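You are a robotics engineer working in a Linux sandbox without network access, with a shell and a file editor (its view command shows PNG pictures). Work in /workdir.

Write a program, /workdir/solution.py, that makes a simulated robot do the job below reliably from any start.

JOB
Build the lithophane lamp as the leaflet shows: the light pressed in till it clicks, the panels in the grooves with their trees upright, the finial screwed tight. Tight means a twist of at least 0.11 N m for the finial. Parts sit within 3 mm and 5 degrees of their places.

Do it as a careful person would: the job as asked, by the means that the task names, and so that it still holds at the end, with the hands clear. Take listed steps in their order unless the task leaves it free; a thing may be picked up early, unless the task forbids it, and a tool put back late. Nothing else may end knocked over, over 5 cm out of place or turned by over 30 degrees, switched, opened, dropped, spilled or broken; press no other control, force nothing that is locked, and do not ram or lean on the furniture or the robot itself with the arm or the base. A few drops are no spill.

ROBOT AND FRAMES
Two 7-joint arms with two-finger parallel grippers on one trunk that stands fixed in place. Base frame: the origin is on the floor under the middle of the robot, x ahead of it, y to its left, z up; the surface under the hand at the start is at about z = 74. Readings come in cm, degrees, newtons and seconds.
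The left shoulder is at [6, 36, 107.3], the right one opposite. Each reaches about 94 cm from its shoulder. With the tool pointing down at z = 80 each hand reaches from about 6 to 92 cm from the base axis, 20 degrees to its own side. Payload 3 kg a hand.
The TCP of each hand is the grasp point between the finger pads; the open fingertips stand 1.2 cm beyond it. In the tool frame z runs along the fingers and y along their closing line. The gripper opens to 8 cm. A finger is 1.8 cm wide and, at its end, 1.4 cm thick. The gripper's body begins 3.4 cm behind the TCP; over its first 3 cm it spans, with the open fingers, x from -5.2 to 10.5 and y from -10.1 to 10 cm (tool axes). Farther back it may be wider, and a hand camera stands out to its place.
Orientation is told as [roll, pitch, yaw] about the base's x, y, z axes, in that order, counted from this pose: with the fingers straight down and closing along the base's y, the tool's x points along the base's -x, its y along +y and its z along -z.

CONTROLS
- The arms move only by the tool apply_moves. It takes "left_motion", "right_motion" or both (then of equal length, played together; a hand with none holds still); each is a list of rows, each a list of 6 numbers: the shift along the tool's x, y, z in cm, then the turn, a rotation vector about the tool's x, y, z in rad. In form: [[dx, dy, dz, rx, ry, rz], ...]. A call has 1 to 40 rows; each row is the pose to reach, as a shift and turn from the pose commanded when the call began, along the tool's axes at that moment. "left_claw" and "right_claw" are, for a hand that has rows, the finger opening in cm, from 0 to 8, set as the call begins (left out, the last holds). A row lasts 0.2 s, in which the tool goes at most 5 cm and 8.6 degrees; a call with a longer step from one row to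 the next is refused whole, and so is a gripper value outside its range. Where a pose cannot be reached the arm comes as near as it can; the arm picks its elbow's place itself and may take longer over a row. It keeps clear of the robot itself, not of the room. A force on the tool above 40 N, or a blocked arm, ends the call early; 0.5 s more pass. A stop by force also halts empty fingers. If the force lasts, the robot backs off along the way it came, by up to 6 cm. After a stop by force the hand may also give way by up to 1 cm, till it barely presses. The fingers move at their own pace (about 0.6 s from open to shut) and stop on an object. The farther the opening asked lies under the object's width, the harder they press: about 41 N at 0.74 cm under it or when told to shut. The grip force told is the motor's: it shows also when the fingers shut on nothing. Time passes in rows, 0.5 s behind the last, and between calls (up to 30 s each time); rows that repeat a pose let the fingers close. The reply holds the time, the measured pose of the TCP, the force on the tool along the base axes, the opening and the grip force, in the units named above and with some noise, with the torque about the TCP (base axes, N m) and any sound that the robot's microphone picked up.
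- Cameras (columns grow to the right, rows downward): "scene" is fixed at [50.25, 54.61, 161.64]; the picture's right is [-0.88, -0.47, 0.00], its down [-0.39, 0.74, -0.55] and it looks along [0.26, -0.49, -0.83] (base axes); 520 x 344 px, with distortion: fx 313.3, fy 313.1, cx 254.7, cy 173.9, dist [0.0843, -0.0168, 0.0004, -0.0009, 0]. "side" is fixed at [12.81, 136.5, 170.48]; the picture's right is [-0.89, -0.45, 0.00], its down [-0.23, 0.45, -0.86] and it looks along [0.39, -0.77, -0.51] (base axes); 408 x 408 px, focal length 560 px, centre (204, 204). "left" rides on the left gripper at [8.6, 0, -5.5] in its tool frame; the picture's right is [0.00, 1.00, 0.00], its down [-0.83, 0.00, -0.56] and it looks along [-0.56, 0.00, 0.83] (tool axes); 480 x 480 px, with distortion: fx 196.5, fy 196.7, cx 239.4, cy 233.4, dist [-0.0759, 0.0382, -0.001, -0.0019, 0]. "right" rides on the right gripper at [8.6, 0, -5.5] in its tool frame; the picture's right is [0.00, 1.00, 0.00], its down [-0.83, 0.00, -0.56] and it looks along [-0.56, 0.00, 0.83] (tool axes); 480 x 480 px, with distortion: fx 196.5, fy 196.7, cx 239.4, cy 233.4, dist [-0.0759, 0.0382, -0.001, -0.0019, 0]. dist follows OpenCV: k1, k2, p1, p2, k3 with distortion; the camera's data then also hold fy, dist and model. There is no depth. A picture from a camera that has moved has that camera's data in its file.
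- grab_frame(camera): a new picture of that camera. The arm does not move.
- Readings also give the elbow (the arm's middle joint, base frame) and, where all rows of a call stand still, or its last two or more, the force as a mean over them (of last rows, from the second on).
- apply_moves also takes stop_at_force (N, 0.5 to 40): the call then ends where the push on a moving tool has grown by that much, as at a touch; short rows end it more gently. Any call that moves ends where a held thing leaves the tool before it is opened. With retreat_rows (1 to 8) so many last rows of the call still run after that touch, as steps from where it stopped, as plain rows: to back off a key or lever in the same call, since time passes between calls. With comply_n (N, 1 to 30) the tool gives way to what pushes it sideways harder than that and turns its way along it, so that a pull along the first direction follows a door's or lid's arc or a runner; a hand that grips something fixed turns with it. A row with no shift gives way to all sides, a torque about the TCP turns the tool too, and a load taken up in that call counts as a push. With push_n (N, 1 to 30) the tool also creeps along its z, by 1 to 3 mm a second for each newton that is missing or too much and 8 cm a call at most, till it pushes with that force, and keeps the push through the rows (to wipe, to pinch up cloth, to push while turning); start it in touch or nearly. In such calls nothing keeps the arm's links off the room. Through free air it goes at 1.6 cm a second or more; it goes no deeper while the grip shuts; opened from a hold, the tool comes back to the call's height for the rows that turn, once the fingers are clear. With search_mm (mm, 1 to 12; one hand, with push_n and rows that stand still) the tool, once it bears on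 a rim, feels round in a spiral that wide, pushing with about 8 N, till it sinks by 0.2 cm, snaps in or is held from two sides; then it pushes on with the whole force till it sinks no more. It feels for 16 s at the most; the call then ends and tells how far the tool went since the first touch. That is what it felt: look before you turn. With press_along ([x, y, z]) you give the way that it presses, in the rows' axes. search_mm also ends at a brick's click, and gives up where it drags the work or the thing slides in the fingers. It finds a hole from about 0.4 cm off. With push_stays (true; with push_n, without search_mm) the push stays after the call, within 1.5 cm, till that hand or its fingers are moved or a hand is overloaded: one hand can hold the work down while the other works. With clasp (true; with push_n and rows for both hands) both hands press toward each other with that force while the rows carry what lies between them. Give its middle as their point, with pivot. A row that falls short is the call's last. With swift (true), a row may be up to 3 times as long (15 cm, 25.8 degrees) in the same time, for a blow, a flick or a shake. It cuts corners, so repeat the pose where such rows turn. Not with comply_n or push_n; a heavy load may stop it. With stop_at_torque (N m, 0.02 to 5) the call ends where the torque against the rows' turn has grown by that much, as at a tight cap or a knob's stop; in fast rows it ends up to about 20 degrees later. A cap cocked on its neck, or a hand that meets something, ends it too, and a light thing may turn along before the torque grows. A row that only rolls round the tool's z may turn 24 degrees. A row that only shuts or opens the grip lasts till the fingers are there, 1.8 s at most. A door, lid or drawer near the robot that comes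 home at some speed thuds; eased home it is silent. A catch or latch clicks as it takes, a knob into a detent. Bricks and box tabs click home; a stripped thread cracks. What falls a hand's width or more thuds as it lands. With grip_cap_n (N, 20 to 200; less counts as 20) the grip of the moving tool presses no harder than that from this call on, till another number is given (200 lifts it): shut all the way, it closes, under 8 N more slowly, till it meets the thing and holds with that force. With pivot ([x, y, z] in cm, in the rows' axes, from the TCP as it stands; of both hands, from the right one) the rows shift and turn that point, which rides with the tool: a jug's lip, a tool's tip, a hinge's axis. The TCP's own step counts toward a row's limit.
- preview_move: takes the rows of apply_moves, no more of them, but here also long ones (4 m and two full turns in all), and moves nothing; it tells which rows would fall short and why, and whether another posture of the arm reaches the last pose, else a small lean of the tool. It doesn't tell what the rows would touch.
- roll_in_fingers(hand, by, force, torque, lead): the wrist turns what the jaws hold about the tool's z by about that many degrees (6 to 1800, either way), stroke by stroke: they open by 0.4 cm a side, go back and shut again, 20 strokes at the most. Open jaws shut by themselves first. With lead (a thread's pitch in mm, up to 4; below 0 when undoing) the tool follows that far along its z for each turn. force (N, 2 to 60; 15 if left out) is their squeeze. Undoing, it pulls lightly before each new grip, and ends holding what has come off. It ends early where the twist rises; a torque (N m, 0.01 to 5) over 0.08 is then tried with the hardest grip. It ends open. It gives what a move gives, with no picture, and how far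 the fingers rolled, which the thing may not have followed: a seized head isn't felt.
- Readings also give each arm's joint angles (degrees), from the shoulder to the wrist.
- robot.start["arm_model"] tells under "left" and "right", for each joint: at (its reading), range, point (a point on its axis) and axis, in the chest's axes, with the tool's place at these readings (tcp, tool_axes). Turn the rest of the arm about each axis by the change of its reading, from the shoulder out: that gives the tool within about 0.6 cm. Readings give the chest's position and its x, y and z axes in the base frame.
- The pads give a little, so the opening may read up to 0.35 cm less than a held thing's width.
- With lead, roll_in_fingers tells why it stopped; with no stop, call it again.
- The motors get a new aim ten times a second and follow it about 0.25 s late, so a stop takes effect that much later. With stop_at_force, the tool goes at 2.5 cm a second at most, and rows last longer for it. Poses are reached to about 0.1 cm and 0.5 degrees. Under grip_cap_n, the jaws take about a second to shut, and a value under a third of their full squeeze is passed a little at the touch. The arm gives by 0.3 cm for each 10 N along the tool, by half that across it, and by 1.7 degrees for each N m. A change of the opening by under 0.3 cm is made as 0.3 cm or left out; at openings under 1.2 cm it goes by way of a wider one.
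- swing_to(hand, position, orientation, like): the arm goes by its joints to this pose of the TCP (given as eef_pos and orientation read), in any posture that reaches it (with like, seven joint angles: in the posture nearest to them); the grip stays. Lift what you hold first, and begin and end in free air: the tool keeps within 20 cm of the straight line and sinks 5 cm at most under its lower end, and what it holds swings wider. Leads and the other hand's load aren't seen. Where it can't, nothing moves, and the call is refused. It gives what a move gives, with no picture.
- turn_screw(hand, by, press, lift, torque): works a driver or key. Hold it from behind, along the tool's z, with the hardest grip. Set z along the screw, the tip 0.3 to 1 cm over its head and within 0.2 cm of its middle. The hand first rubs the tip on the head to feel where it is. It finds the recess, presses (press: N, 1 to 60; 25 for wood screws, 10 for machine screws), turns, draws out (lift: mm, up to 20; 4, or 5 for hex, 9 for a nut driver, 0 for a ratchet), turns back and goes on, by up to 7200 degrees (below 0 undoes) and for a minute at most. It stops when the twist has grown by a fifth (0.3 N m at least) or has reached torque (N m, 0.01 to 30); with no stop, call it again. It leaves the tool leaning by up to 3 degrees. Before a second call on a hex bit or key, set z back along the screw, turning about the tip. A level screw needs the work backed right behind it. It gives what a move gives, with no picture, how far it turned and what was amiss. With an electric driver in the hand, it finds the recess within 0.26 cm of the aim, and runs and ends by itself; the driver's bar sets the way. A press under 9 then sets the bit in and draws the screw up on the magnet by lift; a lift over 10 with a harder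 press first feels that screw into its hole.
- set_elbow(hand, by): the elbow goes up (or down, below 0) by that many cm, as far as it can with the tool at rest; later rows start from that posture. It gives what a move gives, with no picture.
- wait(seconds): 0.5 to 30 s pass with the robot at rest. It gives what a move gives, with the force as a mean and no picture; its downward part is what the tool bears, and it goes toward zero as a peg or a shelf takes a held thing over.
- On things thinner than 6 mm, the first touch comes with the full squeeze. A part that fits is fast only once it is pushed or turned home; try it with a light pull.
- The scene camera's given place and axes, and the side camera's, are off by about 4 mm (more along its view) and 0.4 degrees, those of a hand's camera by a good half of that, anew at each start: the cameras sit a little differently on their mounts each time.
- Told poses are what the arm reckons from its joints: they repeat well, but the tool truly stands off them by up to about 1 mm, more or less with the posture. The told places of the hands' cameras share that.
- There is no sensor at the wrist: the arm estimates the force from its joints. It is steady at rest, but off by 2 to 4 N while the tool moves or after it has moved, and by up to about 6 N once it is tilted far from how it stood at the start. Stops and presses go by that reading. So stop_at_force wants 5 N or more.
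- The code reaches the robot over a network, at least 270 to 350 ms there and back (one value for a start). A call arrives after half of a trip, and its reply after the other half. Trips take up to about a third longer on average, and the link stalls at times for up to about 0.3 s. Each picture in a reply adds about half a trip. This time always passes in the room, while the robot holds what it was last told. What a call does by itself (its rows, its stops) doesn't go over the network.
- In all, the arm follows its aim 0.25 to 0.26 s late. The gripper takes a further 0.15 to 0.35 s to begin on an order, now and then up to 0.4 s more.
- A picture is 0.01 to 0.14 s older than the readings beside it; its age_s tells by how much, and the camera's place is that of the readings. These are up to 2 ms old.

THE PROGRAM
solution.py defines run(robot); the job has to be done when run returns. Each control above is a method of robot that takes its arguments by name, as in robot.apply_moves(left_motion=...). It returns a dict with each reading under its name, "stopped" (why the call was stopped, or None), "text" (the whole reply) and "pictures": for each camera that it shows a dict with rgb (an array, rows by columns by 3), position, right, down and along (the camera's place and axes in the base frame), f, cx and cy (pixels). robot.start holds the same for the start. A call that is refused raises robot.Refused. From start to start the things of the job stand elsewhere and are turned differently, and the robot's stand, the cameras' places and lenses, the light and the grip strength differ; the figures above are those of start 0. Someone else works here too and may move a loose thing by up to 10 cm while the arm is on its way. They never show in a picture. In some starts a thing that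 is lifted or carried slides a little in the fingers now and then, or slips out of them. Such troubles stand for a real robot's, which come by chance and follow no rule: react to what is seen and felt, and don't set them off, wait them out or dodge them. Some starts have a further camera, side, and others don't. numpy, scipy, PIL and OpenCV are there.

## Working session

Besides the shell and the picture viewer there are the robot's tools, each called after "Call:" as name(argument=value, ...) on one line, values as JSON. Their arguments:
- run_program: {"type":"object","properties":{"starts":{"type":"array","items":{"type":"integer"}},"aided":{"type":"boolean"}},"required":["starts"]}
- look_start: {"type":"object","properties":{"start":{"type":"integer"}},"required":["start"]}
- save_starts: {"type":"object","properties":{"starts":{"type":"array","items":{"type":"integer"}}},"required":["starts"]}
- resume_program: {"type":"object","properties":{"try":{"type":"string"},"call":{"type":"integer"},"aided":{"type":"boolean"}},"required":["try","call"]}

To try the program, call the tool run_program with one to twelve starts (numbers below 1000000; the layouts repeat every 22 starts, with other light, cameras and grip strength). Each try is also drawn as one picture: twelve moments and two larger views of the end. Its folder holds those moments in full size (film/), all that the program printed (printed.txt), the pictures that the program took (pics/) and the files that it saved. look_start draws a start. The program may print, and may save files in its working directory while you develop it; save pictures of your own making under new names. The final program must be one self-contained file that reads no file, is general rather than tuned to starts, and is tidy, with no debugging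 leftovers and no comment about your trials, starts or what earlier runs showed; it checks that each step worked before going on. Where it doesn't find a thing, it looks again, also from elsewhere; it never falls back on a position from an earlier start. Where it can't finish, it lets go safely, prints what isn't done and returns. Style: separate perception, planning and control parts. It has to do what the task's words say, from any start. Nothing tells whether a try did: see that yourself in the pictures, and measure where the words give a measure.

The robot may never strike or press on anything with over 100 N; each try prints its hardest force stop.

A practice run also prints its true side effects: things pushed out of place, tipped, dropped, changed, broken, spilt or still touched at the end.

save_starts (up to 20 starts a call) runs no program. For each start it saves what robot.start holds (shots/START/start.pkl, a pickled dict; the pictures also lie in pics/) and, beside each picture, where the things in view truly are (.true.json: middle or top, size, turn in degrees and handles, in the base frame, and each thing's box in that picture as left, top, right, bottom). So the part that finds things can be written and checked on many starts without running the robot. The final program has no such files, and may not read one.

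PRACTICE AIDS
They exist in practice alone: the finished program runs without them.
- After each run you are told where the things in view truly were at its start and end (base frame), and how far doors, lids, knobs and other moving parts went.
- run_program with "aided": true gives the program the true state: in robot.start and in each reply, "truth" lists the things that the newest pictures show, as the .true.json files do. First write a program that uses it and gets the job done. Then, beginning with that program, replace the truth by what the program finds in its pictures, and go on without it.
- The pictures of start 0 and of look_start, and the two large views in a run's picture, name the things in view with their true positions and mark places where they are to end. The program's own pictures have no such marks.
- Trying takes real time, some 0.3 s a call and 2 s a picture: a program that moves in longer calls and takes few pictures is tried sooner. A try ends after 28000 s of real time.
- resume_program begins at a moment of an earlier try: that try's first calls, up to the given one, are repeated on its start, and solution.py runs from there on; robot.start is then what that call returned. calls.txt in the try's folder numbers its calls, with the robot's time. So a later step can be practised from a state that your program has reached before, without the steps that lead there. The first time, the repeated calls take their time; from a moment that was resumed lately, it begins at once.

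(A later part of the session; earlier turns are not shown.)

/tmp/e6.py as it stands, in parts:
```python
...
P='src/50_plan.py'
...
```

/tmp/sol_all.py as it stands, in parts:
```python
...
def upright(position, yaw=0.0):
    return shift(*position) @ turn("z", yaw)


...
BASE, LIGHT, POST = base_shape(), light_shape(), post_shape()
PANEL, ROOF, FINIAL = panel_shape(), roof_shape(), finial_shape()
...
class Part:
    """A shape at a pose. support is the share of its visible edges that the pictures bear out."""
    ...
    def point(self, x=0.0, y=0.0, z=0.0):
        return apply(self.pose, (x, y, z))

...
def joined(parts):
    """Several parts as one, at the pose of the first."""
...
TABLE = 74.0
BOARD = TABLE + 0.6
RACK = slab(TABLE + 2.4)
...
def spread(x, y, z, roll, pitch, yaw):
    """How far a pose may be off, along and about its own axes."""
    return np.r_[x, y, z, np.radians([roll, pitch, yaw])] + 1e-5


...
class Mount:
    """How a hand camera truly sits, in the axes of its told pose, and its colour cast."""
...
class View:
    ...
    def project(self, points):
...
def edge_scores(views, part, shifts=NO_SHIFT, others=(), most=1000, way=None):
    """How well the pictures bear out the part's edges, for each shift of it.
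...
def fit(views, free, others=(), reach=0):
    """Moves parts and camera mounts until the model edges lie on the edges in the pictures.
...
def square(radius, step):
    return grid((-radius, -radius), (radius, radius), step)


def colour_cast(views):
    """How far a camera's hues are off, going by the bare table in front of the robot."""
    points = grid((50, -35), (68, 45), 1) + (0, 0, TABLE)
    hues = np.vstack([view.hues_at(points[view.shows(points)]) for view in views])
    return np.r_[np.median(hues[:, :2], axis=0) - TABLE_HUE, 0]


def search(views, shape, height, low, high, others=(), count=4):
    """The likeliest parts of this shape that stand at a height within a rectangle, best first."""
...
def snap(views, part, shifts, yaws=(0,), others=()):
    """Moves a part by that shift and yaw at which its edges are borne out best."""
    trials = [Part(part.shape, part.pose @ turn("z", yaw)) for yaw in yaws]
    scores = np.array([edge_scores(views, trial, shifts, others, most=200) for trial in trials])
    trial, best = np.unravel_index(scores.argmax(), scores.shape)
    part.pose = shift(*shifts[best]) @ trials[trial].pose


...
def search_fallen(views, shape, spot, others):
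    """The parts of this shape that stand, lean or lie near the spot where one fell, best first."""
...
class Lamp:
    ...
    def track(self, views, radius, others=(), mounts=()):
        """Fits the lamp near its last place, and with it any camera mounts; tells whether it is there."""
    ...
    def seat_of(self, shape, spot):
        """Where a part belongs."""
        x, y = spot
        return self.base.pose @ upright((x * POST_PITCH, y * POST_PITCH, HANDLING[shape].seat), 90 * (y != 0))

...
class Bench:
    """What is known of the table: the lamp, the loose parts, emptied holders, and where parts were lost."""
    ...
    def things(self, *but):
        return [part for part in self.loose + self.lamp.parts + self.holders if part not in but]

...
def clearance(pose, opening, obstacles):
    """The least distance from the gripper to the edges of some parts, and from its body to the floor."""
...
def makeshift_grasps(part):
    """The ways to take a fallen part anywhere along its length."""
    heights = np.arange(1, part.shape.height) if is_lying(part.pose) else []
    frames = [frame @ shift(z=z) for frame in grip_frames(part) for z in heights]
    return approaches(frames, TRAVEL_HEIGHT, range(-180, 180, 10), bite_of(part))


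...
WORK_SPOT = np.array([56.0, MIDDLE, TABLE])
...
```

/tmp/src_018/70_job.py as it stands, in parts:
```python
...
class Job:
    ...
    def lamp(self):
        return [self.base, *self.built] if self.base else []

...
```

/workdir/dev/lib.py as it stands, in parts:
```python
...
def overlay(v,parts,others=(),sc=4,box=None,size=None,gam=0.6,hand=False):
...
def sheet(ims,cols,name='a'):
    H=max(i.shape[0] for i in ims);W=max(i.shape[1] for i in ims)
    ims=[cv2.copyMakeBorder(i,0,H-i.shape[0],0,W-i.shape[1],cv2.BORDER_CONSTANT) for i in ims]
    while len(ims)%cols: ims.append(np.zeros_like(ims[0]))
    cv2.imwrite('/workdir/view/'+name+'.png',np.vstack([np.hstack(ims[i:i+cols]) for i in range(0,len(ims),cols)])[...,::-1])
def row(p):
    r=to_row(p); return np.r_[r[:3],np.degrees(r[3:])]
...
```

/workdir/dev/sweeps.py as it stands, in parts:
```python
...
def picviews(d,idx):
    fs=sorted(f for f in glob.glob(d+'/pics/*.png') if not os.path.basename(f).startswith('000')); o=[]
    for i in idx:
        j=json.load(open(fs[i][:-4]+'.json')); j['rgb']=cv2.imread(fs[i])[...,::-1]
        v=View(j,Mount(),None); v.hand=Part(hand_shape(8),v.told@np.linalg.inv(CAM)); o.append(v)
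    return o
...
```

View /workdir/view/a.png

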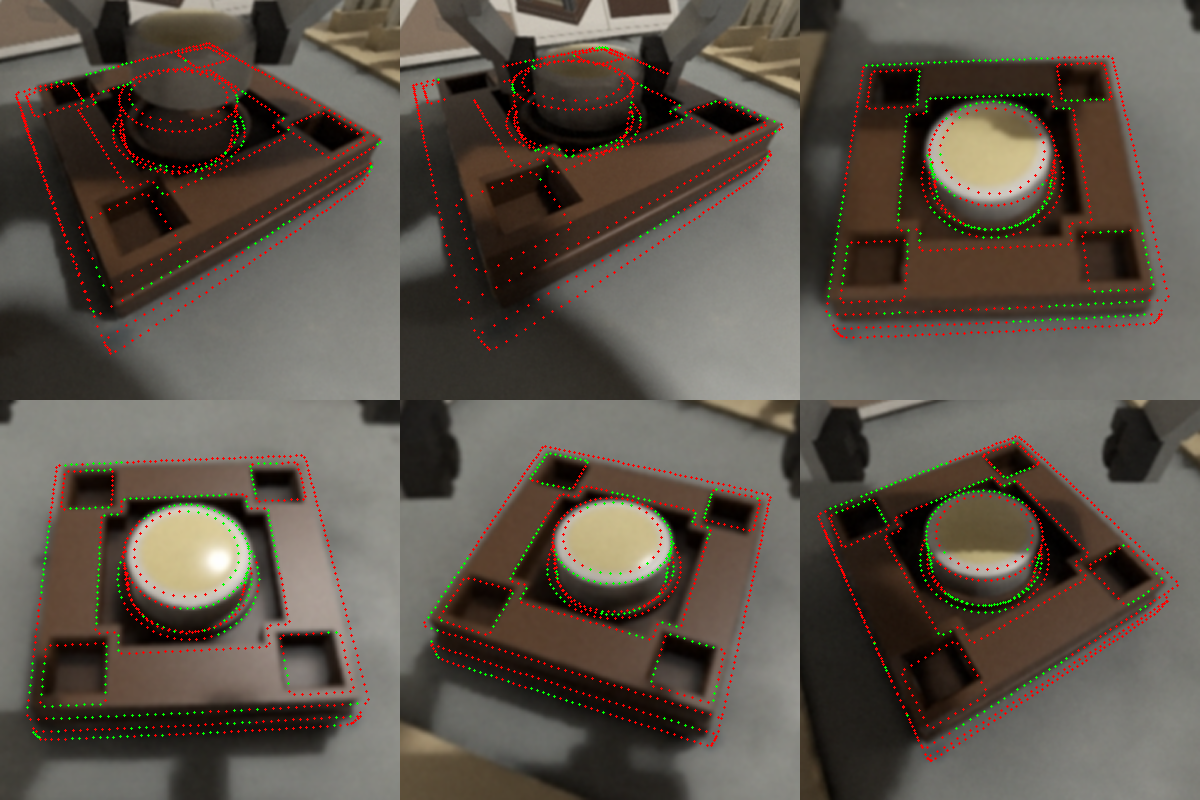

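```bash
cd /workdir; cat runs/042_start374014/pics/021_left.json; echo; cat > /tmp/a.py <<'E'
import sys; sys.argv=sys.argv[:1]
exec(open('/workdir/dev/sweeps.py').read())
d='/workdir/runs/042_start374014'
V=picviews(d,range(0,25))
m=Mount(colour_cast(V[3:6])); print(m.cast)
for v in V[3:]: v.mount=m
for vs in (V[:3],V[3:6]):
    for b in search(vs,BASE,TABLE,(45,-4),(93,60),[],3): print(row(b.pose),b.support)
b=search(V[3:6],BASE,TABLE,(45,-4),(93,60),[],3)[0]
for it in range(5):
    whole=joined([b]); views=V[6:13]
    if it==0: snap(views[:2], whole, square(1, 0.1), np.arange(-8, 9, 2)); print('snap',row(whole.pose))
    fit(views,{whole:spread(0.5,0.5,0.05,0.1,0.1,3),m:spread(0.2,0.2,0.35,0.25,0.25,0.25)},(),14)
    b.pose=whole.pose
    print(row(b.pose),row(m.pose),np.array([edge_scores([v],whole)[0] for v in views]))
    if it==0: A=[overlay(v,[b],size=300,gam=.8) for v in views]
sheet(A+[A[0]*0]+[overlay(v,[b],size=300,gam=.8) for v in views],4)
E
python /tmp/a.py
```

```text
{"position": [68.19, 16.12, 99.25], "right": [0.2996, 0.9541, 0.0006], "down": [0.7914, -0.2488, 0.5584], "along": [0.5329, -0.1667, -0.8297], "f": 196.5, "cx": 239.4, "cy": 233.4, "fy": 196.7, "dist": [-0.0759, 0.0382, -0.001, -0.0019, 0], "model": "radial", "age_s": 0.019}
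[0.01  0.014 0.   ]
[79.041 12.739 73.975 -0.255  0.364  0.71 ] 0.270704499219186
[84.14  43.946 74.     0.021 -0.014  0.042] 0.14542159368527055
[79.536 13.174 73.976 -0.017  0.235  2.803] 0.15005180906993176
snap [79.336 12.874 73.976 -0.025  0.234 -1.197]
[79.345 12.944 73.957 -0.129  0.299 -0.191] [ 0.142  0.335 -0.47   0.864  0.17   0.09 ] [0.192 0.177 0.106 0.11  0.119 0.158 0.142]
[79.385 12.92  73.954 -0.261  0.314  0.567] [ 0.221  0.167 -0.945  0.624  0.021 -0.019] [0.295 0.14  0.241 0.185 0.185 0.29  0.226]
[79.453 12.875 73.963 -0.092  0.152  0.626] [ 0.238 -0.211 -1.138 -0.338  0.011 -0.019] [0.304 0.313 0.285 0.29  0.315 0.269 0.243]
[79.455 12.877 73.962 -0.002  0.071  0.623] [ 0.241 -0.227 -1.139 -0.385  0.004 -0.014] [0.308 0.312 0.284 0.291 0.314 0.265 0.24 ]
[79.456 12.877 73.961  0.043  0.034  0.619] [ 0.243 -0.228 -1.138 -0.387 -0.002 -0.009] [0.309 0.312 0.284 0.291 0.314 0.265 0.239]
```

View /workdir/view/a.png

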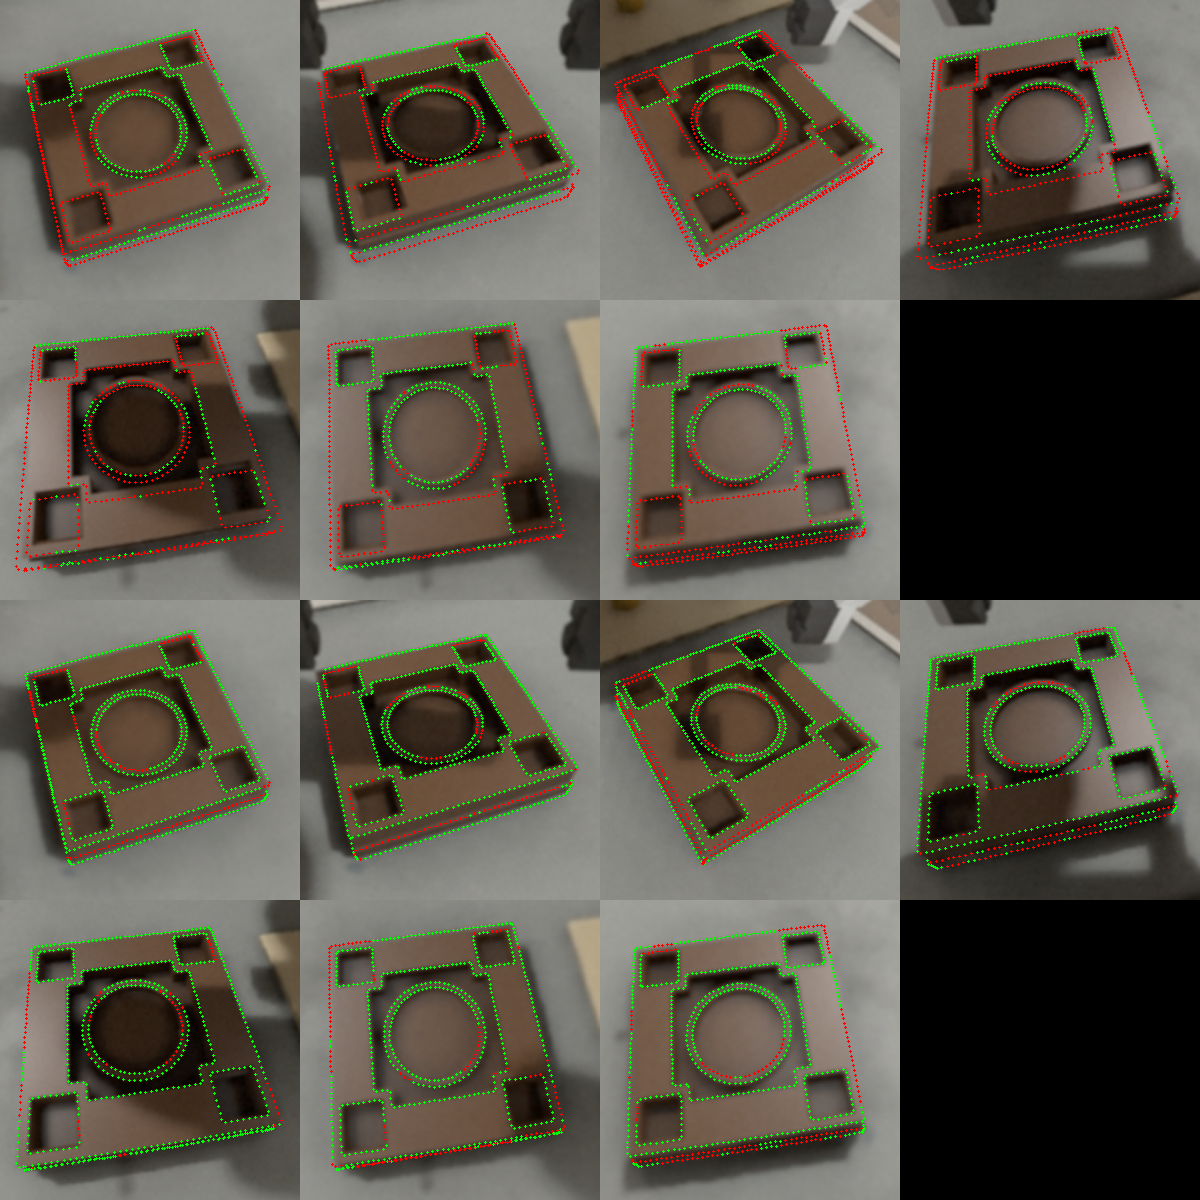

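```bash
cd /workdir; nproc; cat > /tmp/b.py <<'E'
import sys; sys.argv=sys.argv[:1]
exec(open('/workdir/dev/sweeps.py').read())
import time
def one(d):
    try:
        V=picviews(d,range(0,13))
    except Exception as e: return None
    m=Mount(colour_cast(V[3:6]))
    for v in V[3:]: v.mount=m
    c=colour_cast(V[:3])
    for v in V[:3]: v.mount.cast=c
    S=[search(vs,BASE,TABLE,(45,-4),(93,60),[],3) for vs in (V[:3],V[3:6])]
    txt=' | '.join(' '.join('%.0f,%.0f:%.2f'%(*p.point()[:2],p.support) for p in s) for s in S)
    b=max(S[0]+S[1],key=lambda p:p.support)
    views=V[6:13]; whole=joined([b]); snap(views[:2], whole, square(1, 0.1), np.arange(-8, 9, 2)); R=[]
    t=time.time()
    for it in range(4):
        fit(views,{whole:spread(0.5,0.5,0.05,0.1,0.1,3),m:spread(0.2,0.2,0.35,0.25,0.25,0.25)},(),14)
        R.append((row(m.pose),whole.support))
    return d,R,whole.pose,m.pose,txt,time.time()-t
ds=sorted(sum([glob.glob(f'/workdir/runs/{k}_start*') for k in ('032','033','039','041','042')],[]))
with multiprocessing.Pool(os.cpu_count()) as P: O=[o for o in P.map(one,ds,1) if o]
pickle.dump(O,open('/tmp/cal.pkl','wb'))
for d,R,w,m,txt,t in O: print(d[14:],R[-1][0].round(2),'d1 %.2f'%abs(R[0][0]-R[-1][0])[:3].max(),'%.2f %.2f'%(R[0][1],R[-1][1]),'z %.2f'%w[2,3],txt)
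print(np.std([o[1][-1][0] for o in O],axis=0),np.mean([o[1][-1][0] for o in O],axis=0),t)
E
time python /tmp/b.py
```

```text
2
032_start109 [-0.03  0.13 -0.53 -0.13  0.02  0.14] d1 0.01 0.31 0.31 z 73.94 81,9:0.23 | 81,10:0.21
032_start110 [ 0.01  0.02  0.03 -0.25  0.04  0.07] d1 0.01 0.32 0.32 z 73.98 81,9:0.21 | 81,9:0.29
032_start112 [-0.2  -0.02 -0.33 -0.05  0.04  0.35] d1 0.02 0.32 0.32 z 73.98 80,7:0.21 | 80,7:0.30
032_start113 [ 0.05 -0.03  0.05 -0.29  0.14  0.18] d1 0.01 0.34 0.34 z 74.01 79,9:0.25 | 79,9:0.30
032_start114 [-0.01 -0.06 -0.19 -0.3   0.48  0.3 ] d1 0.01 0.31 0.31 z 74.01 79,10:0.27 84,44:0.13 | 79,10:0.27
032_start116 [-0.05  0.09  0.06 -0.13  0.01  0.07] d1 0.01 0.29 0.29 z 74.00 80,13:0.24 83,45:0.15 | 80,13:0.27
033_start221 [-0.03 -0.16 -0.22 -0.4   0.   -0.09] d1 0.01 0.34 0.34 z 73.94 80,11:0.26 | 80,11:0.30
033_start227 [ 0.2   0.1   0.27 -0.14  0.1   0.27] d1 0.02 0.34 0.34 z 74.09 78,9:0.23 | 78,8:0.29
033_start228 [ 0.03  0.16  0.24 -0.04 -0.17  0.13] d1 0.02 0.31 0.31 z 74.00 79,11:0.22 | 79,11:0.28
033_start229 [-0.1  -0.02  0.39 -0.3   0.21  0.06] d1 0.01 0.33 0.33 z 74.07 82,10:0.22 | 82,10:0.28
033_start231 [ 0.08 -0.26  0.37 -0.42  0.06 -0.14] d1 0.01 0.31 0.31 z 74.03 81,11:0.23 | 81,11:0.28
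033_start232 [-0.02 -0.17 -0.32 -0.16  0.07  0.07] d1 0.01 0.33 0.33 z 73.95 79,11:0.26 | 79,11:0.29
033_start233 [-0.37 -0.12 -0.09 -0.21  0.07 -0.11] d1 0.02 0.33 0.33 z 73.98 78,12:0.23 | 78,12:0.31
033_start234 [ 0.18  0.    0.27 -0.47 -0.    0.07] d1 0.01 0.34 0.34 z 74.04 79,13:0.26 84,44:0.16 | 79,13:0.32
039_start331 [-0.02 -0.17 -0.02 -0.26 -0.11  0.05] d1 0.01 0.32 0.32 z 74.04 80,11:0.20 | 80,11:0.30
039_start335 [ 0.17  0.12 -0.04 -0.21  0.34  0.3 ] d1 0.01 0.32 0.32 z 73.98 78,7:0.24 | 78,7:0.28
039_start340 [-0.02  0.07  0.1  -0.38  0.24  0.17] d1 0.01 0.35 0.35 z 74.02 80,12:0.24 | 79,11:0.32
039_start345 [-0.12  0.01  0.02 -0.48  0.09  0.26] d1 0.02 0.34 0.34 z 74.00 82,12:0.27 | 81,12:0.31
039_start346 [-0.1  -0.22 -0.23 -0.47  0.22  0.22] d1 0.01 0.32 0.32 z 73.97 79,9:0.21 | 79,10:0.28
039_start347 [-0.14 -0.3  -0.26 -0.49 -0.07  0.14] d1 0.01 0.33 0.33 z 73.98 81,9:0.24 | 81,9:0.32
039_start348 [-0.14 -0.1   0.04 -0.16 -0.17  0.26] d1 0.03 0.31 0.31 z 73.98 80,6:0.21 83,44:0.14 | 80,6:0.29
039_start349 [-0.1  -0.14  0.14 -0.46  0.58 -0.1 ] d1 0.05 0.34 0.34 z 74.09 79,12:0.26 83,44:0.15 | 78,12:0.30
039_start350 [ 0.03 -0.08 -0.47 -0.14  0.14  0.03] d1 0.01 0.35 0.35 z 73.90 79,12:0.22 83,43:0.15 | 79,12:0.29
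039_start351 [ 0.01 -0.22 -0.47 -0.58  0.08  0.13] d1 0.01 0.33 0.33 z 74.01 81,9:0.29 | 81,10:0.27
039_start352 [ 0.09 -0.    0.05 -0.14  0.18  0.3 ] d1 0.02 0.30 0.30 z 74.09 81,9:0.23 | 81,8:0.26
041_start103049 [-0.08  0.23  0.1  -0.33 -0.02  0.03] d1 0.01 0.34 0.34 z 73.93 80,11:0.23 | 79,11:0.31
041_start15007 [ 0.26  0.13 -0.11 -0.05  0.27  0.17] d1 0.01 0.33 0.33 z 73.96 79,9:0.26 81,42:0.14 | 79,9:0.29
041_start26011 [-0.12 -0.03  0.16 -0.26  0.23  0.03] d1 0.02 0.33 0.33 z 74.07 78,9:0.27 | 78,9:0.30
041_start37013 [-0.03 -0.26 -0.02 -0.44 -0.24 -0.01] d1 0.02 0.34 0.34 z 74.02 81,10:0.27 | 82,11:0.31
041_start4403 [-0.11 -0.29 -0.27 -0.21  0.07  0.17] d1 0.01 0.31 0.31 z 73.97 79,9:0.26 | 79,9:0.27
041_start48019 [ 0.22  0.04 -0.02 -0.03  0.07  0.12] d1 0.01 0.33 0.33 z 74.02 82,12:0.22 | 82,12:0.30
041_start59021 [ 0.03  0.08 -0.09 -0.08  0.17  0.22] d1 0.01 0.29 0.29 z 73.99 81,9:0.25 | 81,9:0.28
041_start70025 [ 0.27 -0.3  -0.53 -0.18  0.02 -0.  ] d1 0.01 0.28 0.28 z 73.98 81,9:0.27 | 81,9:0.23
041_start81031 [ 0.06 -0.11 -0.25 -0.32 -0.03  0.09] d1 0.01 0.31 0.31 z 73.93 78,7:0.26 | 78,7:0.26
041_start92033 [-0.19 -0.04  0.02 -0.08  0.07  0.08] d1 0.01 0.28 0.28 z 74.03 79,9:0.26 | 79,9:0.25
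042_start220000 [ 0.13 -0.09 -0.04 -0.31  0.11 -0.09] d1 0.02 0.33 0.33 z 74.03 81,8:0.28 | 81,9:0.29
042_start242002 [-0.15 -0.07 -0.13 -0.31  0.1   0.28] d1 0.01 0.30 0.30 z 74.00 79,7:0.22 81,42:0.12 | 80,7:0.27
042_start264004 [-0.23 -0.29 -0.27 -0.74 -0.    0.16] d1 0.03 0.29 0.29 z 74.05 79,11:0.27 | 79,11:0.26
042_start286006 [ 0.08 -0.35 -0.25 -0.47 -0.08  0.04] d1 0.01 0.34 0.34 z 73.97 80,12:0.23 83,44:0.14 | 81,12:0.31
042_start308008 [-0.06 -0.18 -0.26 -0.23  0.1   0.13] d1 0.01 0.32 0.32 z 73.98 79,11:0.22 | 79,11:0.29
042_start330010 [ 0.07  0.1  -0.14 -0.18  0.03  0.15] d1 0.01 0.29 0.29 z 73.92 80,11:0.23 | 79,11:0.25
042_start352012 [-0.06  0.27 -0.11 -0.18  0.29  0.04] d1 0.02 0.32 0.32 z 73.93 79,11:0.23 | 79,11:0.26
042_start374014 [ 0.24 -0.23 -1.14 -0.39 -0.   -0.01] d1 0.47 0.18 0.29 z 73.96 79,13:0.27 84,44:0.15 | 80,13:0.15
042_start396018 [ 0.02 -0.08  0.08 -0.37  0.01  0.16] d1 0.01 0.31 0.31 z 73.97 79,6:0.27 | 80,6:0.29
042_start418020 [ 0.03  0.02  0.16 -0.42  0.18  0.15] d1 0.01 0.33 0.33 z 74.00 79,12:0.27 83,44:0.15 | 79,12:0.29
[0.135 0.151 0.272 0.159 0.154 0.119] [-0.005 -0.063 -0.095 -0.281  0.087  0.111] 2.4066078662872314
real	3m5.220s
user	5m53.034s
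sys	0m5.411s
```

```bash
cd /workdir; awk '{printf "%s:%s:%s ", $1,$2,substr($4,1,1)}' runs/042_start352012/calls.txt | cut -c1500-; echo; ls runs/042_start352012/pics | grep png | grep -v ^000 | cat -n | awk '{printf "%d:%s ", $1-1, $2}'; echo; cat > /tmp/a.py <<'E'
import sys; sys.argv=sys.argv[:1]
exec(open('/workdir/dev/sweeps.py').read())
d='/workdir/runs/042_start352012'
n=len([f for f in glob.glob(d+'/pics/*.png')])-4
V=picviews(d,range(n-4,n))
p=Part(POST,upright((79.8,-18.5,76.7)))
ims=[]
for v in V:
    c=v.project(p.point()).astype(int)
    ims.append(cv2.resize(v.image[c[1]-90:c[1]+90,c[0]-90:c[0]+90].astype(np.uint8),(540,540),interpolation=cv2.INTER_CUBIC)[::-1,::-1])
sheet(ims,2)
E
python /tmp/a.py
```

```text
344.8:g 139:348.1:a 140:348.5:g 141:350.6:a 142:353.4:a 143:355.9:a 144:357.8:a 145:360.1:a 146:364.3:a 147:369.2:a 148:369.6:g 149:372.3:a 150:375.7:a 151:376.0:g 152:379.0:a 153:380.7:a 154:383.6:a 155:384.0:g 156:388.6:a 157:389.0:g 158:395.1:a 159:395.5:g 160:398.7:a 161:399.1:g 162:401.4:a 163:404.1:a 164:406.6:a 165:408.3:a 166:410.9:a 167:412.4:a 168:415.1:a 169:415.4:g 170:418.9:a 171:419.2:g 172:422.7:a 173:423.1:g 174:426.5:a 175:427.0:g 176:462.5:a 177:464.2:a 178:464.6:g 179:468.0:a 180:468.4:g 181:472.0:a 182:472.4:g 183:475.9:a 184:476.2:g 185:509.4:a 186:509.8:g 187:513.2:a 188:513.8:g 189:517.2:a 190:517.6:g 191:521.1:a 192:521.5:g 193:552.4:a 194:552.8:g 195:556.3:a 196:556.6:g 197:560.1:a 198:560.4:g 199:563.9:a 200:564.3:g 201:594.4:a 202:596.1:a 203:596.5:g 204:599.9:a 205:600.3:g 206:603.7:a 207:604.1:g 208:607.8:a 209:608.2:g 210:640.3:a 211:640.7:g 212:644.2:a 213:644.5:g 214:648.0:a 215:648.4:g 216:652.0:a 217:652.4:g 218:682.9:a 219:683.2:g 220:686.7:a 221:687.1:g 222:690.5:a 223:690.9:g 224:694.4:a 225:694.8:g 226:725.8:a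 

0:004_right.png 1:006_right.png 2:009_right.png 3:013_left.png 4:016_left.png 5:018_left.png 6:021_left.png 7:023_left.png 8:026_left.png 9:030_left.png 10:033_left.png 11:035_left.png 12:038_left.png 13:041_left.png 14:043_left.png 15:056_left.png 16:059_left.png 17:064_left.png 18:067_left.png 19:071_left.png 20:084_left.png 21:098_left.png 22:100_left.png 23:104_right.png 24:106_right.png 25:109_right.png 26:112_right.png 27:115_right.png 28:117_right.png 29:119_right.png 30:122_right.png 31:124_right.png 32:133_right.png 33:137_right.png 34:141_right.png 35:144_right.png 36:146_right.png 37:148_right.png 38:157_right.png 39:161_right.png 40:165_right.png 41:167_right.png 42:170_right.png 43:172_right.png 44:181_right.png 45:184_right.png 46:189_right.png 47:191_right.png 48:193_right.png 49:195_right.png 50:204_right.png 51:206_right.png 52:208_right.png 53:211_right.png 54:215_right.png 55:217_right.png 56:219_right.png 57:221_right.png 58:224_right.png 59:226_right.png 60:228_right.png 61:230_right.png 62:233_right.png 63:235_right.png 64:237_right.png 65:239_right.png 66:243_right.png 67:245_right.png 68:247_right.png 69:249_right.png 70:252_right.png 71:254_right.png 72:256_right.png 73:258_right.png 74:261_right.png 75:263_right.png 76:265_right.png 77:267_right.png 
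```

View /workdir/view/a.png

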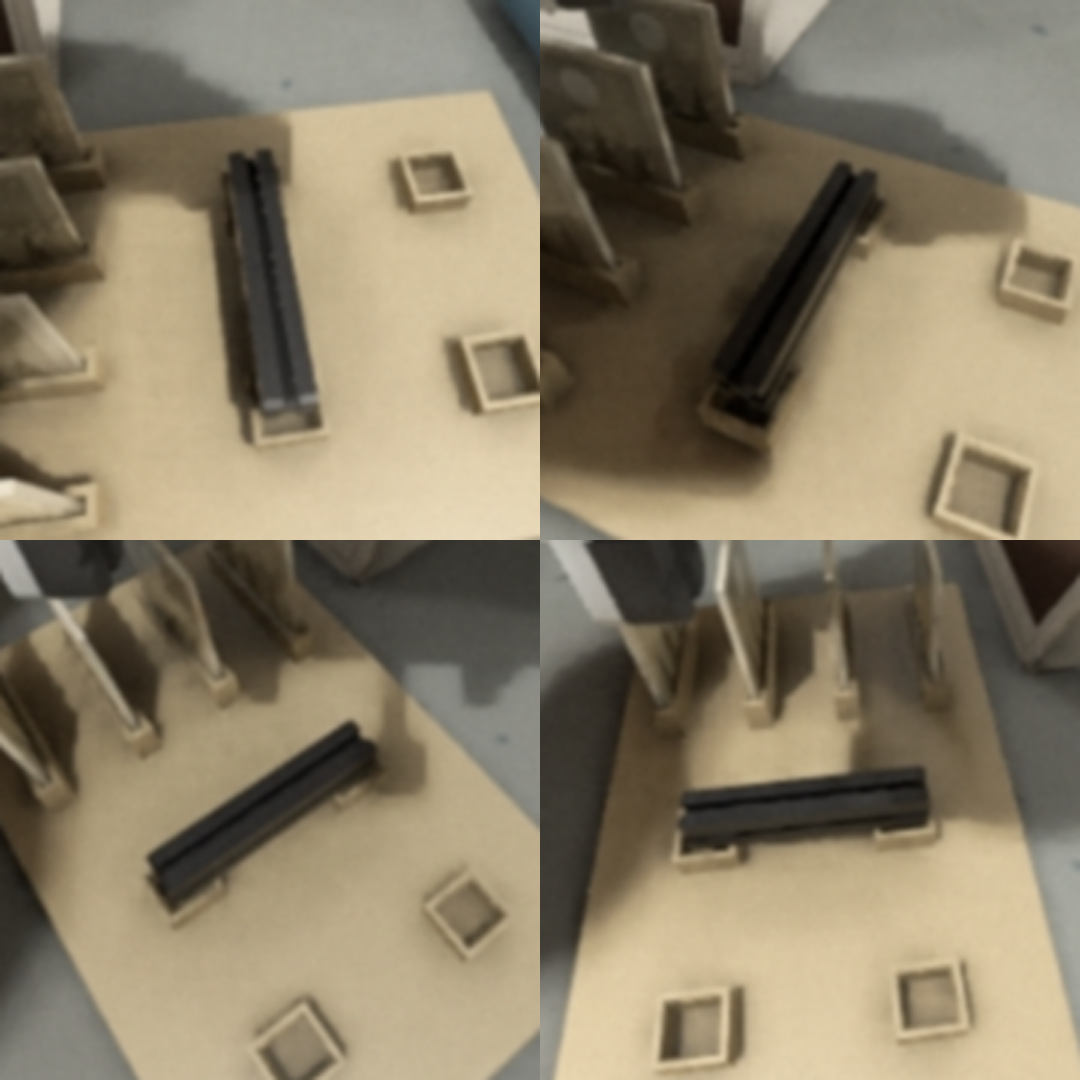

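```bash
cd /workdir; for f in drop.py drop2.py drops.py lay.py plan_all.py spy.py rec.py ed.py sp.sh; do echo "#### $f"; cat dev/$f; done; ls runs | tr '\n' ' '
```

```text
#### drop.py
def run(robot):
    job=Job(robot); rng=np.random.default_rng(int(robot.start['time_s']*10))
    for sh in (POST,PANEL,POST,PANEL,PANEL,POST,PANEL,POST):
        try:
            T=_tp(robot.grab_frame(camera='scene')['truth'])
            job.loose=[p for p in T if p.t['tilt']<2 and not job.lamp.covers(p.point())]
            if not any(p.shape is sh for p in job.loose): continue
            job.pick(sh)
        except Trouble as e:
            print(e); job.held=None; continue
        a=job.arm; o=job.origin
        d=rng.normal(0,.5,2); t=rng.normal(0,3,2)
        a.move(job.carrying(o@shift(*d,rng.uniform(2.5,5))@turn('xy',t)))
        job.release()
        c=place(o); b=bearing(a.side,c)
        for yaw,dist,tilt in ((-45,24,0),(-15,24,10),(15,26,-8),(45,24,0)):
            job.look_from(viewpoint(c+(0,0,2),b+yaw,dist,tilt),travel=True)
        job.note('dropped',sh.name,*c)
#### drop2.py

_pick=Job.pick; _drops={POST:(4,2)[0],PANEL:(4,2)[1]}; _at=[]
def _p(self,shape):
    _pick(self,shape)
    if _drops.get(shape) and lean_of(self.origin)<2 and all(length(a-place(self.origin))>2 for a in _at):
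        _drops[shape]-=1; _at.append(place(self.origin)); rng=np.random.default_rng(int(self.link.readings['time_s']*10))
        self.arm.move(self.carrying(self.origin@shift(*rng.normal(0,.35,2),rng.uniform(2.5,5))@turn('xy',rng.normal(0,2,2))))
        self.arm.set_fingers(HANDLING[shape].opening)
        raise Slipped('test drop')
Job.pick=_p
#### drops.py
exec(open('/workdir/dev/lib.py').read())
def drops(d):
    V,M,log=loadrun(d); src={'020':'019_start5','021':'019_start10','022':'018_start14'}[d[5:8]]
    for h,m in loadrun('runs/'+src)[1].items(): M[h].pose=m.pose
    for l in open(d+'/spy.txt'):
        if '## dropped' in l:
            w=l.split(); i=int(w[0]); vs=[V[j] for j in V if j<=i][-4:]
            yield vs,globals()[w[4].upper()],np.array(w[5:8],float)
if __name__=='__main__' and 'NOSHOW' not in globals():
    ims=[]
    for d in ('runs/020_start5','runs/021_start10','runs/022_start14'):
        for vs,sh,c in drops(d):
            ims.append(overlay(vs[0],[Part(FINIAL,shift(0,0,0))],box=(130,130,370,370),sc=1))
    sheet(ims,6)
#### lay.py
import pickle, numpy as np, json, glob
def truth(i):
    th={}
    for f in glob.glob(f'/workdir/shots/{i}/pics/*.true.json'):
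        for t in json.load(open(f))['things']:
            th[(t['name'],tuple(t.get('centre',t.get('top',[0]))))]=t
    return list(th.values())
if __name__=='__main__':
  for i in range(26):
    T=truth(i)
    o=[]
    for n in ['lamp base','lamp panel board','lamp roof board']:
        t=[t for t in T if t['name']==n]
        o.append((t[0]['centre'][:2],t[0]['yaw']) if t else None)
    print(i,o,[(t['yaw'],t['tilt']) for t in T if t['name']=='picture panel'],set((t['yaw'],t['tilt']) for t in T if t['name']=='grooved post'), set(t['name'] for t in T)-{'lamp base','lamp panel board','lamp roof board','picture panel','grooved post','finial','puck light','lamp roof','orange t-shirt','laundry bin'})
#### plan_all.py
exec(open('/workdir/dev/lib.py').read())
import json,time
rng=np.random.default_rng(int(sys.argv[1])); J=float(sys.argv[2])
for s in range(22):
    T={}
    for f in glob.glob(f'/workdir/shots/{s}/pics/*.true.json'):
        t=json.load(open(f)); t=t if isinstance(t,list) else t['things']
        for x in t:
            if x['name'] in NAMES: T[(x['name'],*x['centre'])]=x
    P=tparts(list(T.values())); B=Bench()
    for p in P:
        if p.shape not in HOLDERS:
            for _ in range(50):
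                q=shift(*rng.uniform(-J,J,2))@p.pose; r=lambda a:length(a.shape.edges[:,:2]).max()*.85
                if all(length((place(q)-o.point())[:2])>r(p)+r(o) for o in P if o is not p) and q[0,3]<90: p.pose=q; break
    B.lamp.parts=of_shape(BASE,P); B.loose=sorted([p for p in P if p.shape is not BASE],key=lambda p:p.point()[0]); o='%d %s'%(s,B.lamp.base.point()[:2].round()); t0=time.time()
    for sh in HANDLING:
        for p in of_shape(sh,B.loose):
            c=plan_grasp(B,p); B.loose.remove(p)
            pl=c and plan_insertion(B,c[0],sh,relative(c[1],p.pose))
            o+=' %s%s%d/%d'%(sh.name[:2],c[0][0].upper(),lean_of(c[1]@TOOL_DOWN)+.5,yaw_of(c[1])) if c else ' NOGRASP-%s%s'%(sh.name,p.point()[:2].round())
            if c and not pl: o+='NOINS'
            p.pose=B.lamp.seat_of(sh,pl[0] if pl else B.lamp.free_spots(sh,p.point())[0]); B.lamp.parts.append(p)
        if sh is LIGHT:
            for h,op in((3.2,0),(2.4,6)):
                c=best_pose(approaches([upright(p.point(z=h),y) for y in symmetric_yaws(LIGHT)],TABLE+8),op,B.loose); o+=' [%s%d/%d]'%(c[0][0],lean_of(c[1]@TOOL_DOWN)+.5,yaw_of(c[1])) if c else ' NOCLICK'
            B.lamp.move_to(upright(WORK_SPOT))
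    print(o,'%ds'%(time.time()-t0),flush=True)
#### spy.py

# ---- development: estimates against truth ----
import time as _time
np.set_printoptions(precision=2,suppress=True,linewidth=200)
_N={'lamp':'lamp base','base':'lamp base','light':'puck light','post':'grooved post','panel':'picture panel','roof':'lamp roof','finial':'finial'}
_out=open('spy.txt','w')
def _say(*a):
    t=[o['time_s'] for n,k,o in REC.log if isinstance(o,dict) and 'time_s' in o][-1]
    print(len(REC.log)-1,t,*a,file=_out,flush=True)
def _cmp(p):
    o=REC.log[-1][2]; c=p.point(z=(p.shape.height or 2.4)/2); T=[t for t in (o.get('truth') or []) if t['name']==_N[p.shape.name]]
    s='%s %s s%.2f'%(p.shape.name,c,p.support)
    if T:
        t=min(T,key=lambda t:length(t['centre']-c)); s+=' err %s yaw %.1f lean %.1f/%s'%(c-t['centre'],wrap(yaw_of(p.pose)-t['yaw'],90) if p.shape.symmetry else 0,lean_of(p.pose),t['tilt'])
    return s
def _note(self,*a):
    b=[]
    for x in a:
        if isinstance(x,Part): x=_cmp(x)
        elif isinstance(x,dict): x=[l for l in x['text'].split('\n') if not l.startswith(('left_','right_','chest','time_s','left joints','right joints'))]
        elif isinstance(x,np.ndarray) and x.shape==(4,4): x=to_row(relative(x,self.arm.pose))
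        elif isinstance(x,float): x=round(x,3)
        b.append(x)
    _say('##',*b)
Job.note=_note
_fit=fit
def fit(views,free,*a,**k):
    _fit(views,free,*a,**k)
    import sys
    if sys._getframe(1).f_code.co_name in('settle','refine'): return
    for p in free:
        _say('   ',_cmp(p) if isinstance(p,Part) else ('mount',to_row(p.pose)*[1,1,1,57.3,57.3,57.3]))
def _wrap(name):
    f=getattr(Job,name)
    def g(self,*a,**k):
        _say(name,*[x.name if isinstance(x,Shape) else x for x in a if isinstance(x,(Shape,str,tuple,int))]); return f(self,*a,**k)
    setattr(Job,name,g)
for _n in ('calibrate','inspect','pick','watch_held','insert','sweep','search_lamp','look_for'): _wrap(_n)
_call=Link.call
def _c(self,control,**k):
    o=_call(self,control,**k)
    if o['stopped'] or o.get('heard') or 'reach' in o['text']:
        h='left' if 'left_motion' in k or k.get('hand')=='left' else 'right'
        _say('  !',o[h+'_eef_pos'],o[h+'_force'],(o['stopped'] or '')[15:90],o.get('heard') or '','REACH'*('reach' in o['text']))
    return o
Link.call=_c
#### rec.py

# ---- development wrapper: records every call ----
import pickle as _pk, traceback as _tb
_run = run
class _Rec:
    def __init__(s, r): s.r=r; s.start=r.start; s.Refused=r.Refused; s.log=[('start',{},{k:v for k,v in r.start.items() if k not in('pictures',)})]
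    def __getattr__(s, n):
        def f(**k):
            try: o=getattr(s.r,n)(**k)
            except s.Refused as e: s.log.append((n,k,str(e))); print('REFUSED',n,str(e)[:200]); raise
            s.log.append((n,k,o)); return o
        return f
def run(robot):
    global REC
    REC=_Rec(robot)
    try: _run(REC)
    except Exception: print(_tb.format_exc()[-700:])
    finally: _pk.dump(REC.log,open('log.pkl','wb'))
#### ed.py
def sub(f,*pairs):
    f=f if f[0]=='/' else '/workdir/'+f; s=open(f).read()
    for a,b in zip(pairs[::2],pairs[1::2]):
        assert s.count(a)==1,(s.count(a),a)
        s=s.replace(a,b)
    open(f,'w').write(s)
def between(f,a,b,new):
    f=f if f[0]=='/' else '/workdir/'+f; s=open(f).read(); i=s.index(a); j=s.index(b,i+1) if b else len(s)
    open(f,'w').write(s[:i]+new+s[j:])
#### sp.sh
# usage: sp.sh rundir from-pattern [n]
awk "/$2/{p=1} p" $1/spy.txt | tr -s ' ' | sed -E 's/\(.* hand\): the force on the tool changed by as much as was asked.{0,6}/TOUCH/; s/\[ /[/g; s/ \]/]/g; s/^([0-9]+) [0-9.]+/\1/' | cut -c1-220 | head -${3:-1000}
002_start1 004_start0 005_start0 006_start0 007_start0 008_start0 009_start0 010_start0 011_start0 012_start0 013_start1 013_start10 013_start2 013_start3 013_start4 013_start5 013_start6 013_start7 013_start8 013_start9 014_start11 014_start12 014_start13 015_start13 016_start13 017_start13 018_start1 018_start14 018_start5 018_start6 019_start10 019_start5 020_start5 021_start10 022_start14 023_start5 024_start14 025_start10 025_start15 025_start16 025_start17 026_start15 027_start15 028_start15 029_start17 030_start17 031_start1 031_start18 031_start19 031_start20 031_start21 031_start22 031_start24 031_start5 032_start109 032_start110 032_start112 032_start113 032_start114 032_start116 033_start221 033_start227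 033_start228 033_start229 033_start231 033_start232 033_start233 033_start234 034_start221 035_start221 036_start221 037_start221 038_start221 039_start331 039_start335 039_start340 039_start345 039_start346 039_start347 039_start348 039_start349 039_start350 039_start351 039_start352 040_start335 040_start348 041_start103049 041_start15007 041_start26011 041_start37013 041_start4403 041_start48019 041_start59021 041_start70025 041_start81031 041_start92033 042_start220000 042_start242002 042_start264004 042_start286006 042_start308008 042_start330010 042_start352012 042_start374014 042_start396018 042_start418020 
```

```bash
cd /workdir; cat > /tmp/a.py <<'E'
import sys; sys.argv=sys.argv[:1]
exec(open('/workdir/dev/sweeps.py').read())
d='/workdir/runs/042_start352012'
V=picviews(d,range(78)); m=Mount(colour_cast(V[:3]))
for v in V[:3]+V[23:]: v.mount=m
B=Bench(); b=Part(BASE,upright(WORK_SPOT)); B.lamp.parts=[b]; B.lamp.parts.append(Part(LIGHT,B.lamp.seat_of(LIGHT,(0,0))))
print(B.lamp.track(V[23:30],1.0,(),[m]),row(m.pose))
for s in ((1,1),(1,-1),(-1,1)): B.lamp.parts.append(Part(POST,B.lamp.seat_of(POST,s)))
B.loose=search(V[:3],PANEL,BOARD,(65,-20),(93,0),[RACK],4)
for p in B.loose: print(row(p.pose))
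for k in (50,54):
    F=search_fallen(V[k:k+4],POST,np.array([83.7,-18.9,BOARD]),B.things())
    for p in F[:2]: print(p.point(),p.point(z=10),p.support)
p=F[0]
print(max(clearance(q,4,B.things()) for s,q in makeshift_grasps(p)), max(clearance(q,4,[]) for s,q in makeshift_grasps(p)))
E
sed -i 's/max(clearance(q,4,\[\]) for s,q in makeshift_grasps(p))/max(clearance(q,4,B.lamp.parts) for s,q in makeshift_grasps(p))/' /tmp/a.py; python /tmp/a.py; grep -h "slipped\|test drop" runs/0{25,26,27,28,29,30,31,32,33,39,41,42}*/printed.txt | sort | uniq -c; grep -l "posts in" runs/0{25,26,27,28,29,30,31,32,33,39,41,42}*/printed.txt | while read f; do echo $f; head -8 $f; done
```

```text
True [ 0.067  0.     0.031 -0.248 -0.019 -0.039]
[73.789 -7.508 74.614  0.007  0.058 -5.179]
[82.639 -8.253 74.614 -0.002  0.035 -6.007]
[ 87.082  -8.651  74.612   0.072  -0.039 172.079]
[78.205 -7.888 74.616  0.002  0.068 -5.289]
[ 84.722 -18.884  76.711] [ 74.758 -18.033  76.755] 0.19783374477117968
[ 84.054 -18.841  76.803] [ 74.094 -17.961  76.609] 0.17480248748205537
[ 84.157 -18.974  76.774] [ 74.196 -18.083  76.756] 0.20706626879144854
[ 84.156 -18.979  76.774] [ 74.196 -18.086  76.76 ] 0.2061143950898335
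0.0 4.362871989045686
      1 bring the base within reach: the part slipped out of the fingers
      1 put the light in: the part slipped out of the fingers
      3 put the panels in: test drop
      2 put the panels in: the part slipped out of the fingers
      8 put the posts in: test drop
      5 put the posts in: the part slipped out of the fingers
      1 put the roof on: the part slipped out of the fingers
runs/026_start15/printed.txt
put the posts in: test drop
put the posts in: no hand can get there
put the posts in: test drop
put the posts in: no hand can get there
put the posts in: the fingers met something over the post
put the posts in: no hand can get there
put the posts in: the fingers met something over the post
put the posts in: no hand can get there
runs/028_start15/printed.txt
put the posts in: test drop
put the posts in: test drop
put the panels in: test drop
put the panels in: the panel cannot be put in as it is gripped
put the panels in: test drop
put the panels in: test drop
put the panels in: no hand can get at the panel
put the panels in: no hand can get at the panel
runs/029_start17/printed.txt
put the posts in: test drop
put the posts in: the fingers missed the post
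put the posts in: test drop
put the posts in: test drop
put the posts in: no hand can get at the post
put the posts in: the post cannot be put in as it is gripped
put the posts in: the post cannot be put in as it is gripped
put the posts in: the right hand met something
runs/030_start17/printed.txt
put the posts in: the post is not where it was
put the posts in: the lamp is not where it was
put the panels in: the panel is not where it was
put the panels in: the lamp is not where it was
put the roof on: the lamp is not where it was
start the finial on its stud: the finial is not where it was
start the finial on its stud: the lamp is not where it was
screw the finial tight: the lamp is not where it was
runs/031_start20/printed.txt
put the light in: the light is not where it was
put the posts in: the part slipped out of the fingers
put the posts in: no hand can get at the post
put the posts in: the part slipped out of the fingers
The lamp is built.
runs/031_start21/printed.txt
put the light in: the light has to be gripped anew
put the light in: the light is not where it was
put the light in: the light has to be gripped anew
put the light in: the light has to be gripped anew
put the light in: the light has to be gripped anew
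put the light in: the light has to be gripped anew
put the light in: the light has to be gripped anew
put the light in: the light has to be gripped anew
runs/031_start22/printed.txt
put the light in: the light has to be gripped anew
put the light in: the light has to be gripped anew
put the light in: the light has to be gripped anew
put the light in: the light has to be gripped anew
put the light in: the light has to be gripped anew
put the light in: the light has to be gripped anew
put the light in: the light has to be gripped anew
put the light in: the light has to be gripped anew
runs/032_start113/printed.txt
put the posts in: the part slipped out of the fingers
The lamp is built.
runs/033_start221/printed.txt
bring the base within reach: the lamp is not where it was
press the light till it clicks: the lamp is not where it was
press the light till it clicks: the lamp is not where it was
press the light till it clicks: the lamp is not where it was
press the light till it clicks: the lamp is not where it was
press the light till it clicks: the lamp is not where it was
press the light till it clicks: the lamp is not where it was
press the light till it clicks: the lamp is not where it was
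runs/039_start348/printed.txt
put the light in: the light is not where it was
put the posts in: the post is not where it was
put the posts in: the post is not where it was
put the posts in: the post is not where it was
The lamp is built.
runs/039_start351/printed.txt
put the posts in: the part slipped out of the fingers
The lamp is built.
runs/042_start352012/printed.txt
put the posts in: the part slipped out of the fingers
put the posts in: no hand can get at the post
put the posts in: no hand can get at the post
put the posts in: no hand can get at the post
put the posts in: no hand can get at the post
put the posts in: no hand can get at the post
put the posts in: no hand can get at the post
put the posts in: no hand can get at the post
runs/042_start374014/printed.txt
put the light in: the light does not sit in its place
put the light in: no hand can get there
put the light in: no hand can get at the light
put the light in: no hand can get at the light
put the light in: no hand can get at the light
put the light in: no hand can get at the light
put the light in: no hand can get at the light
put the light in: no hand can get at the light
```

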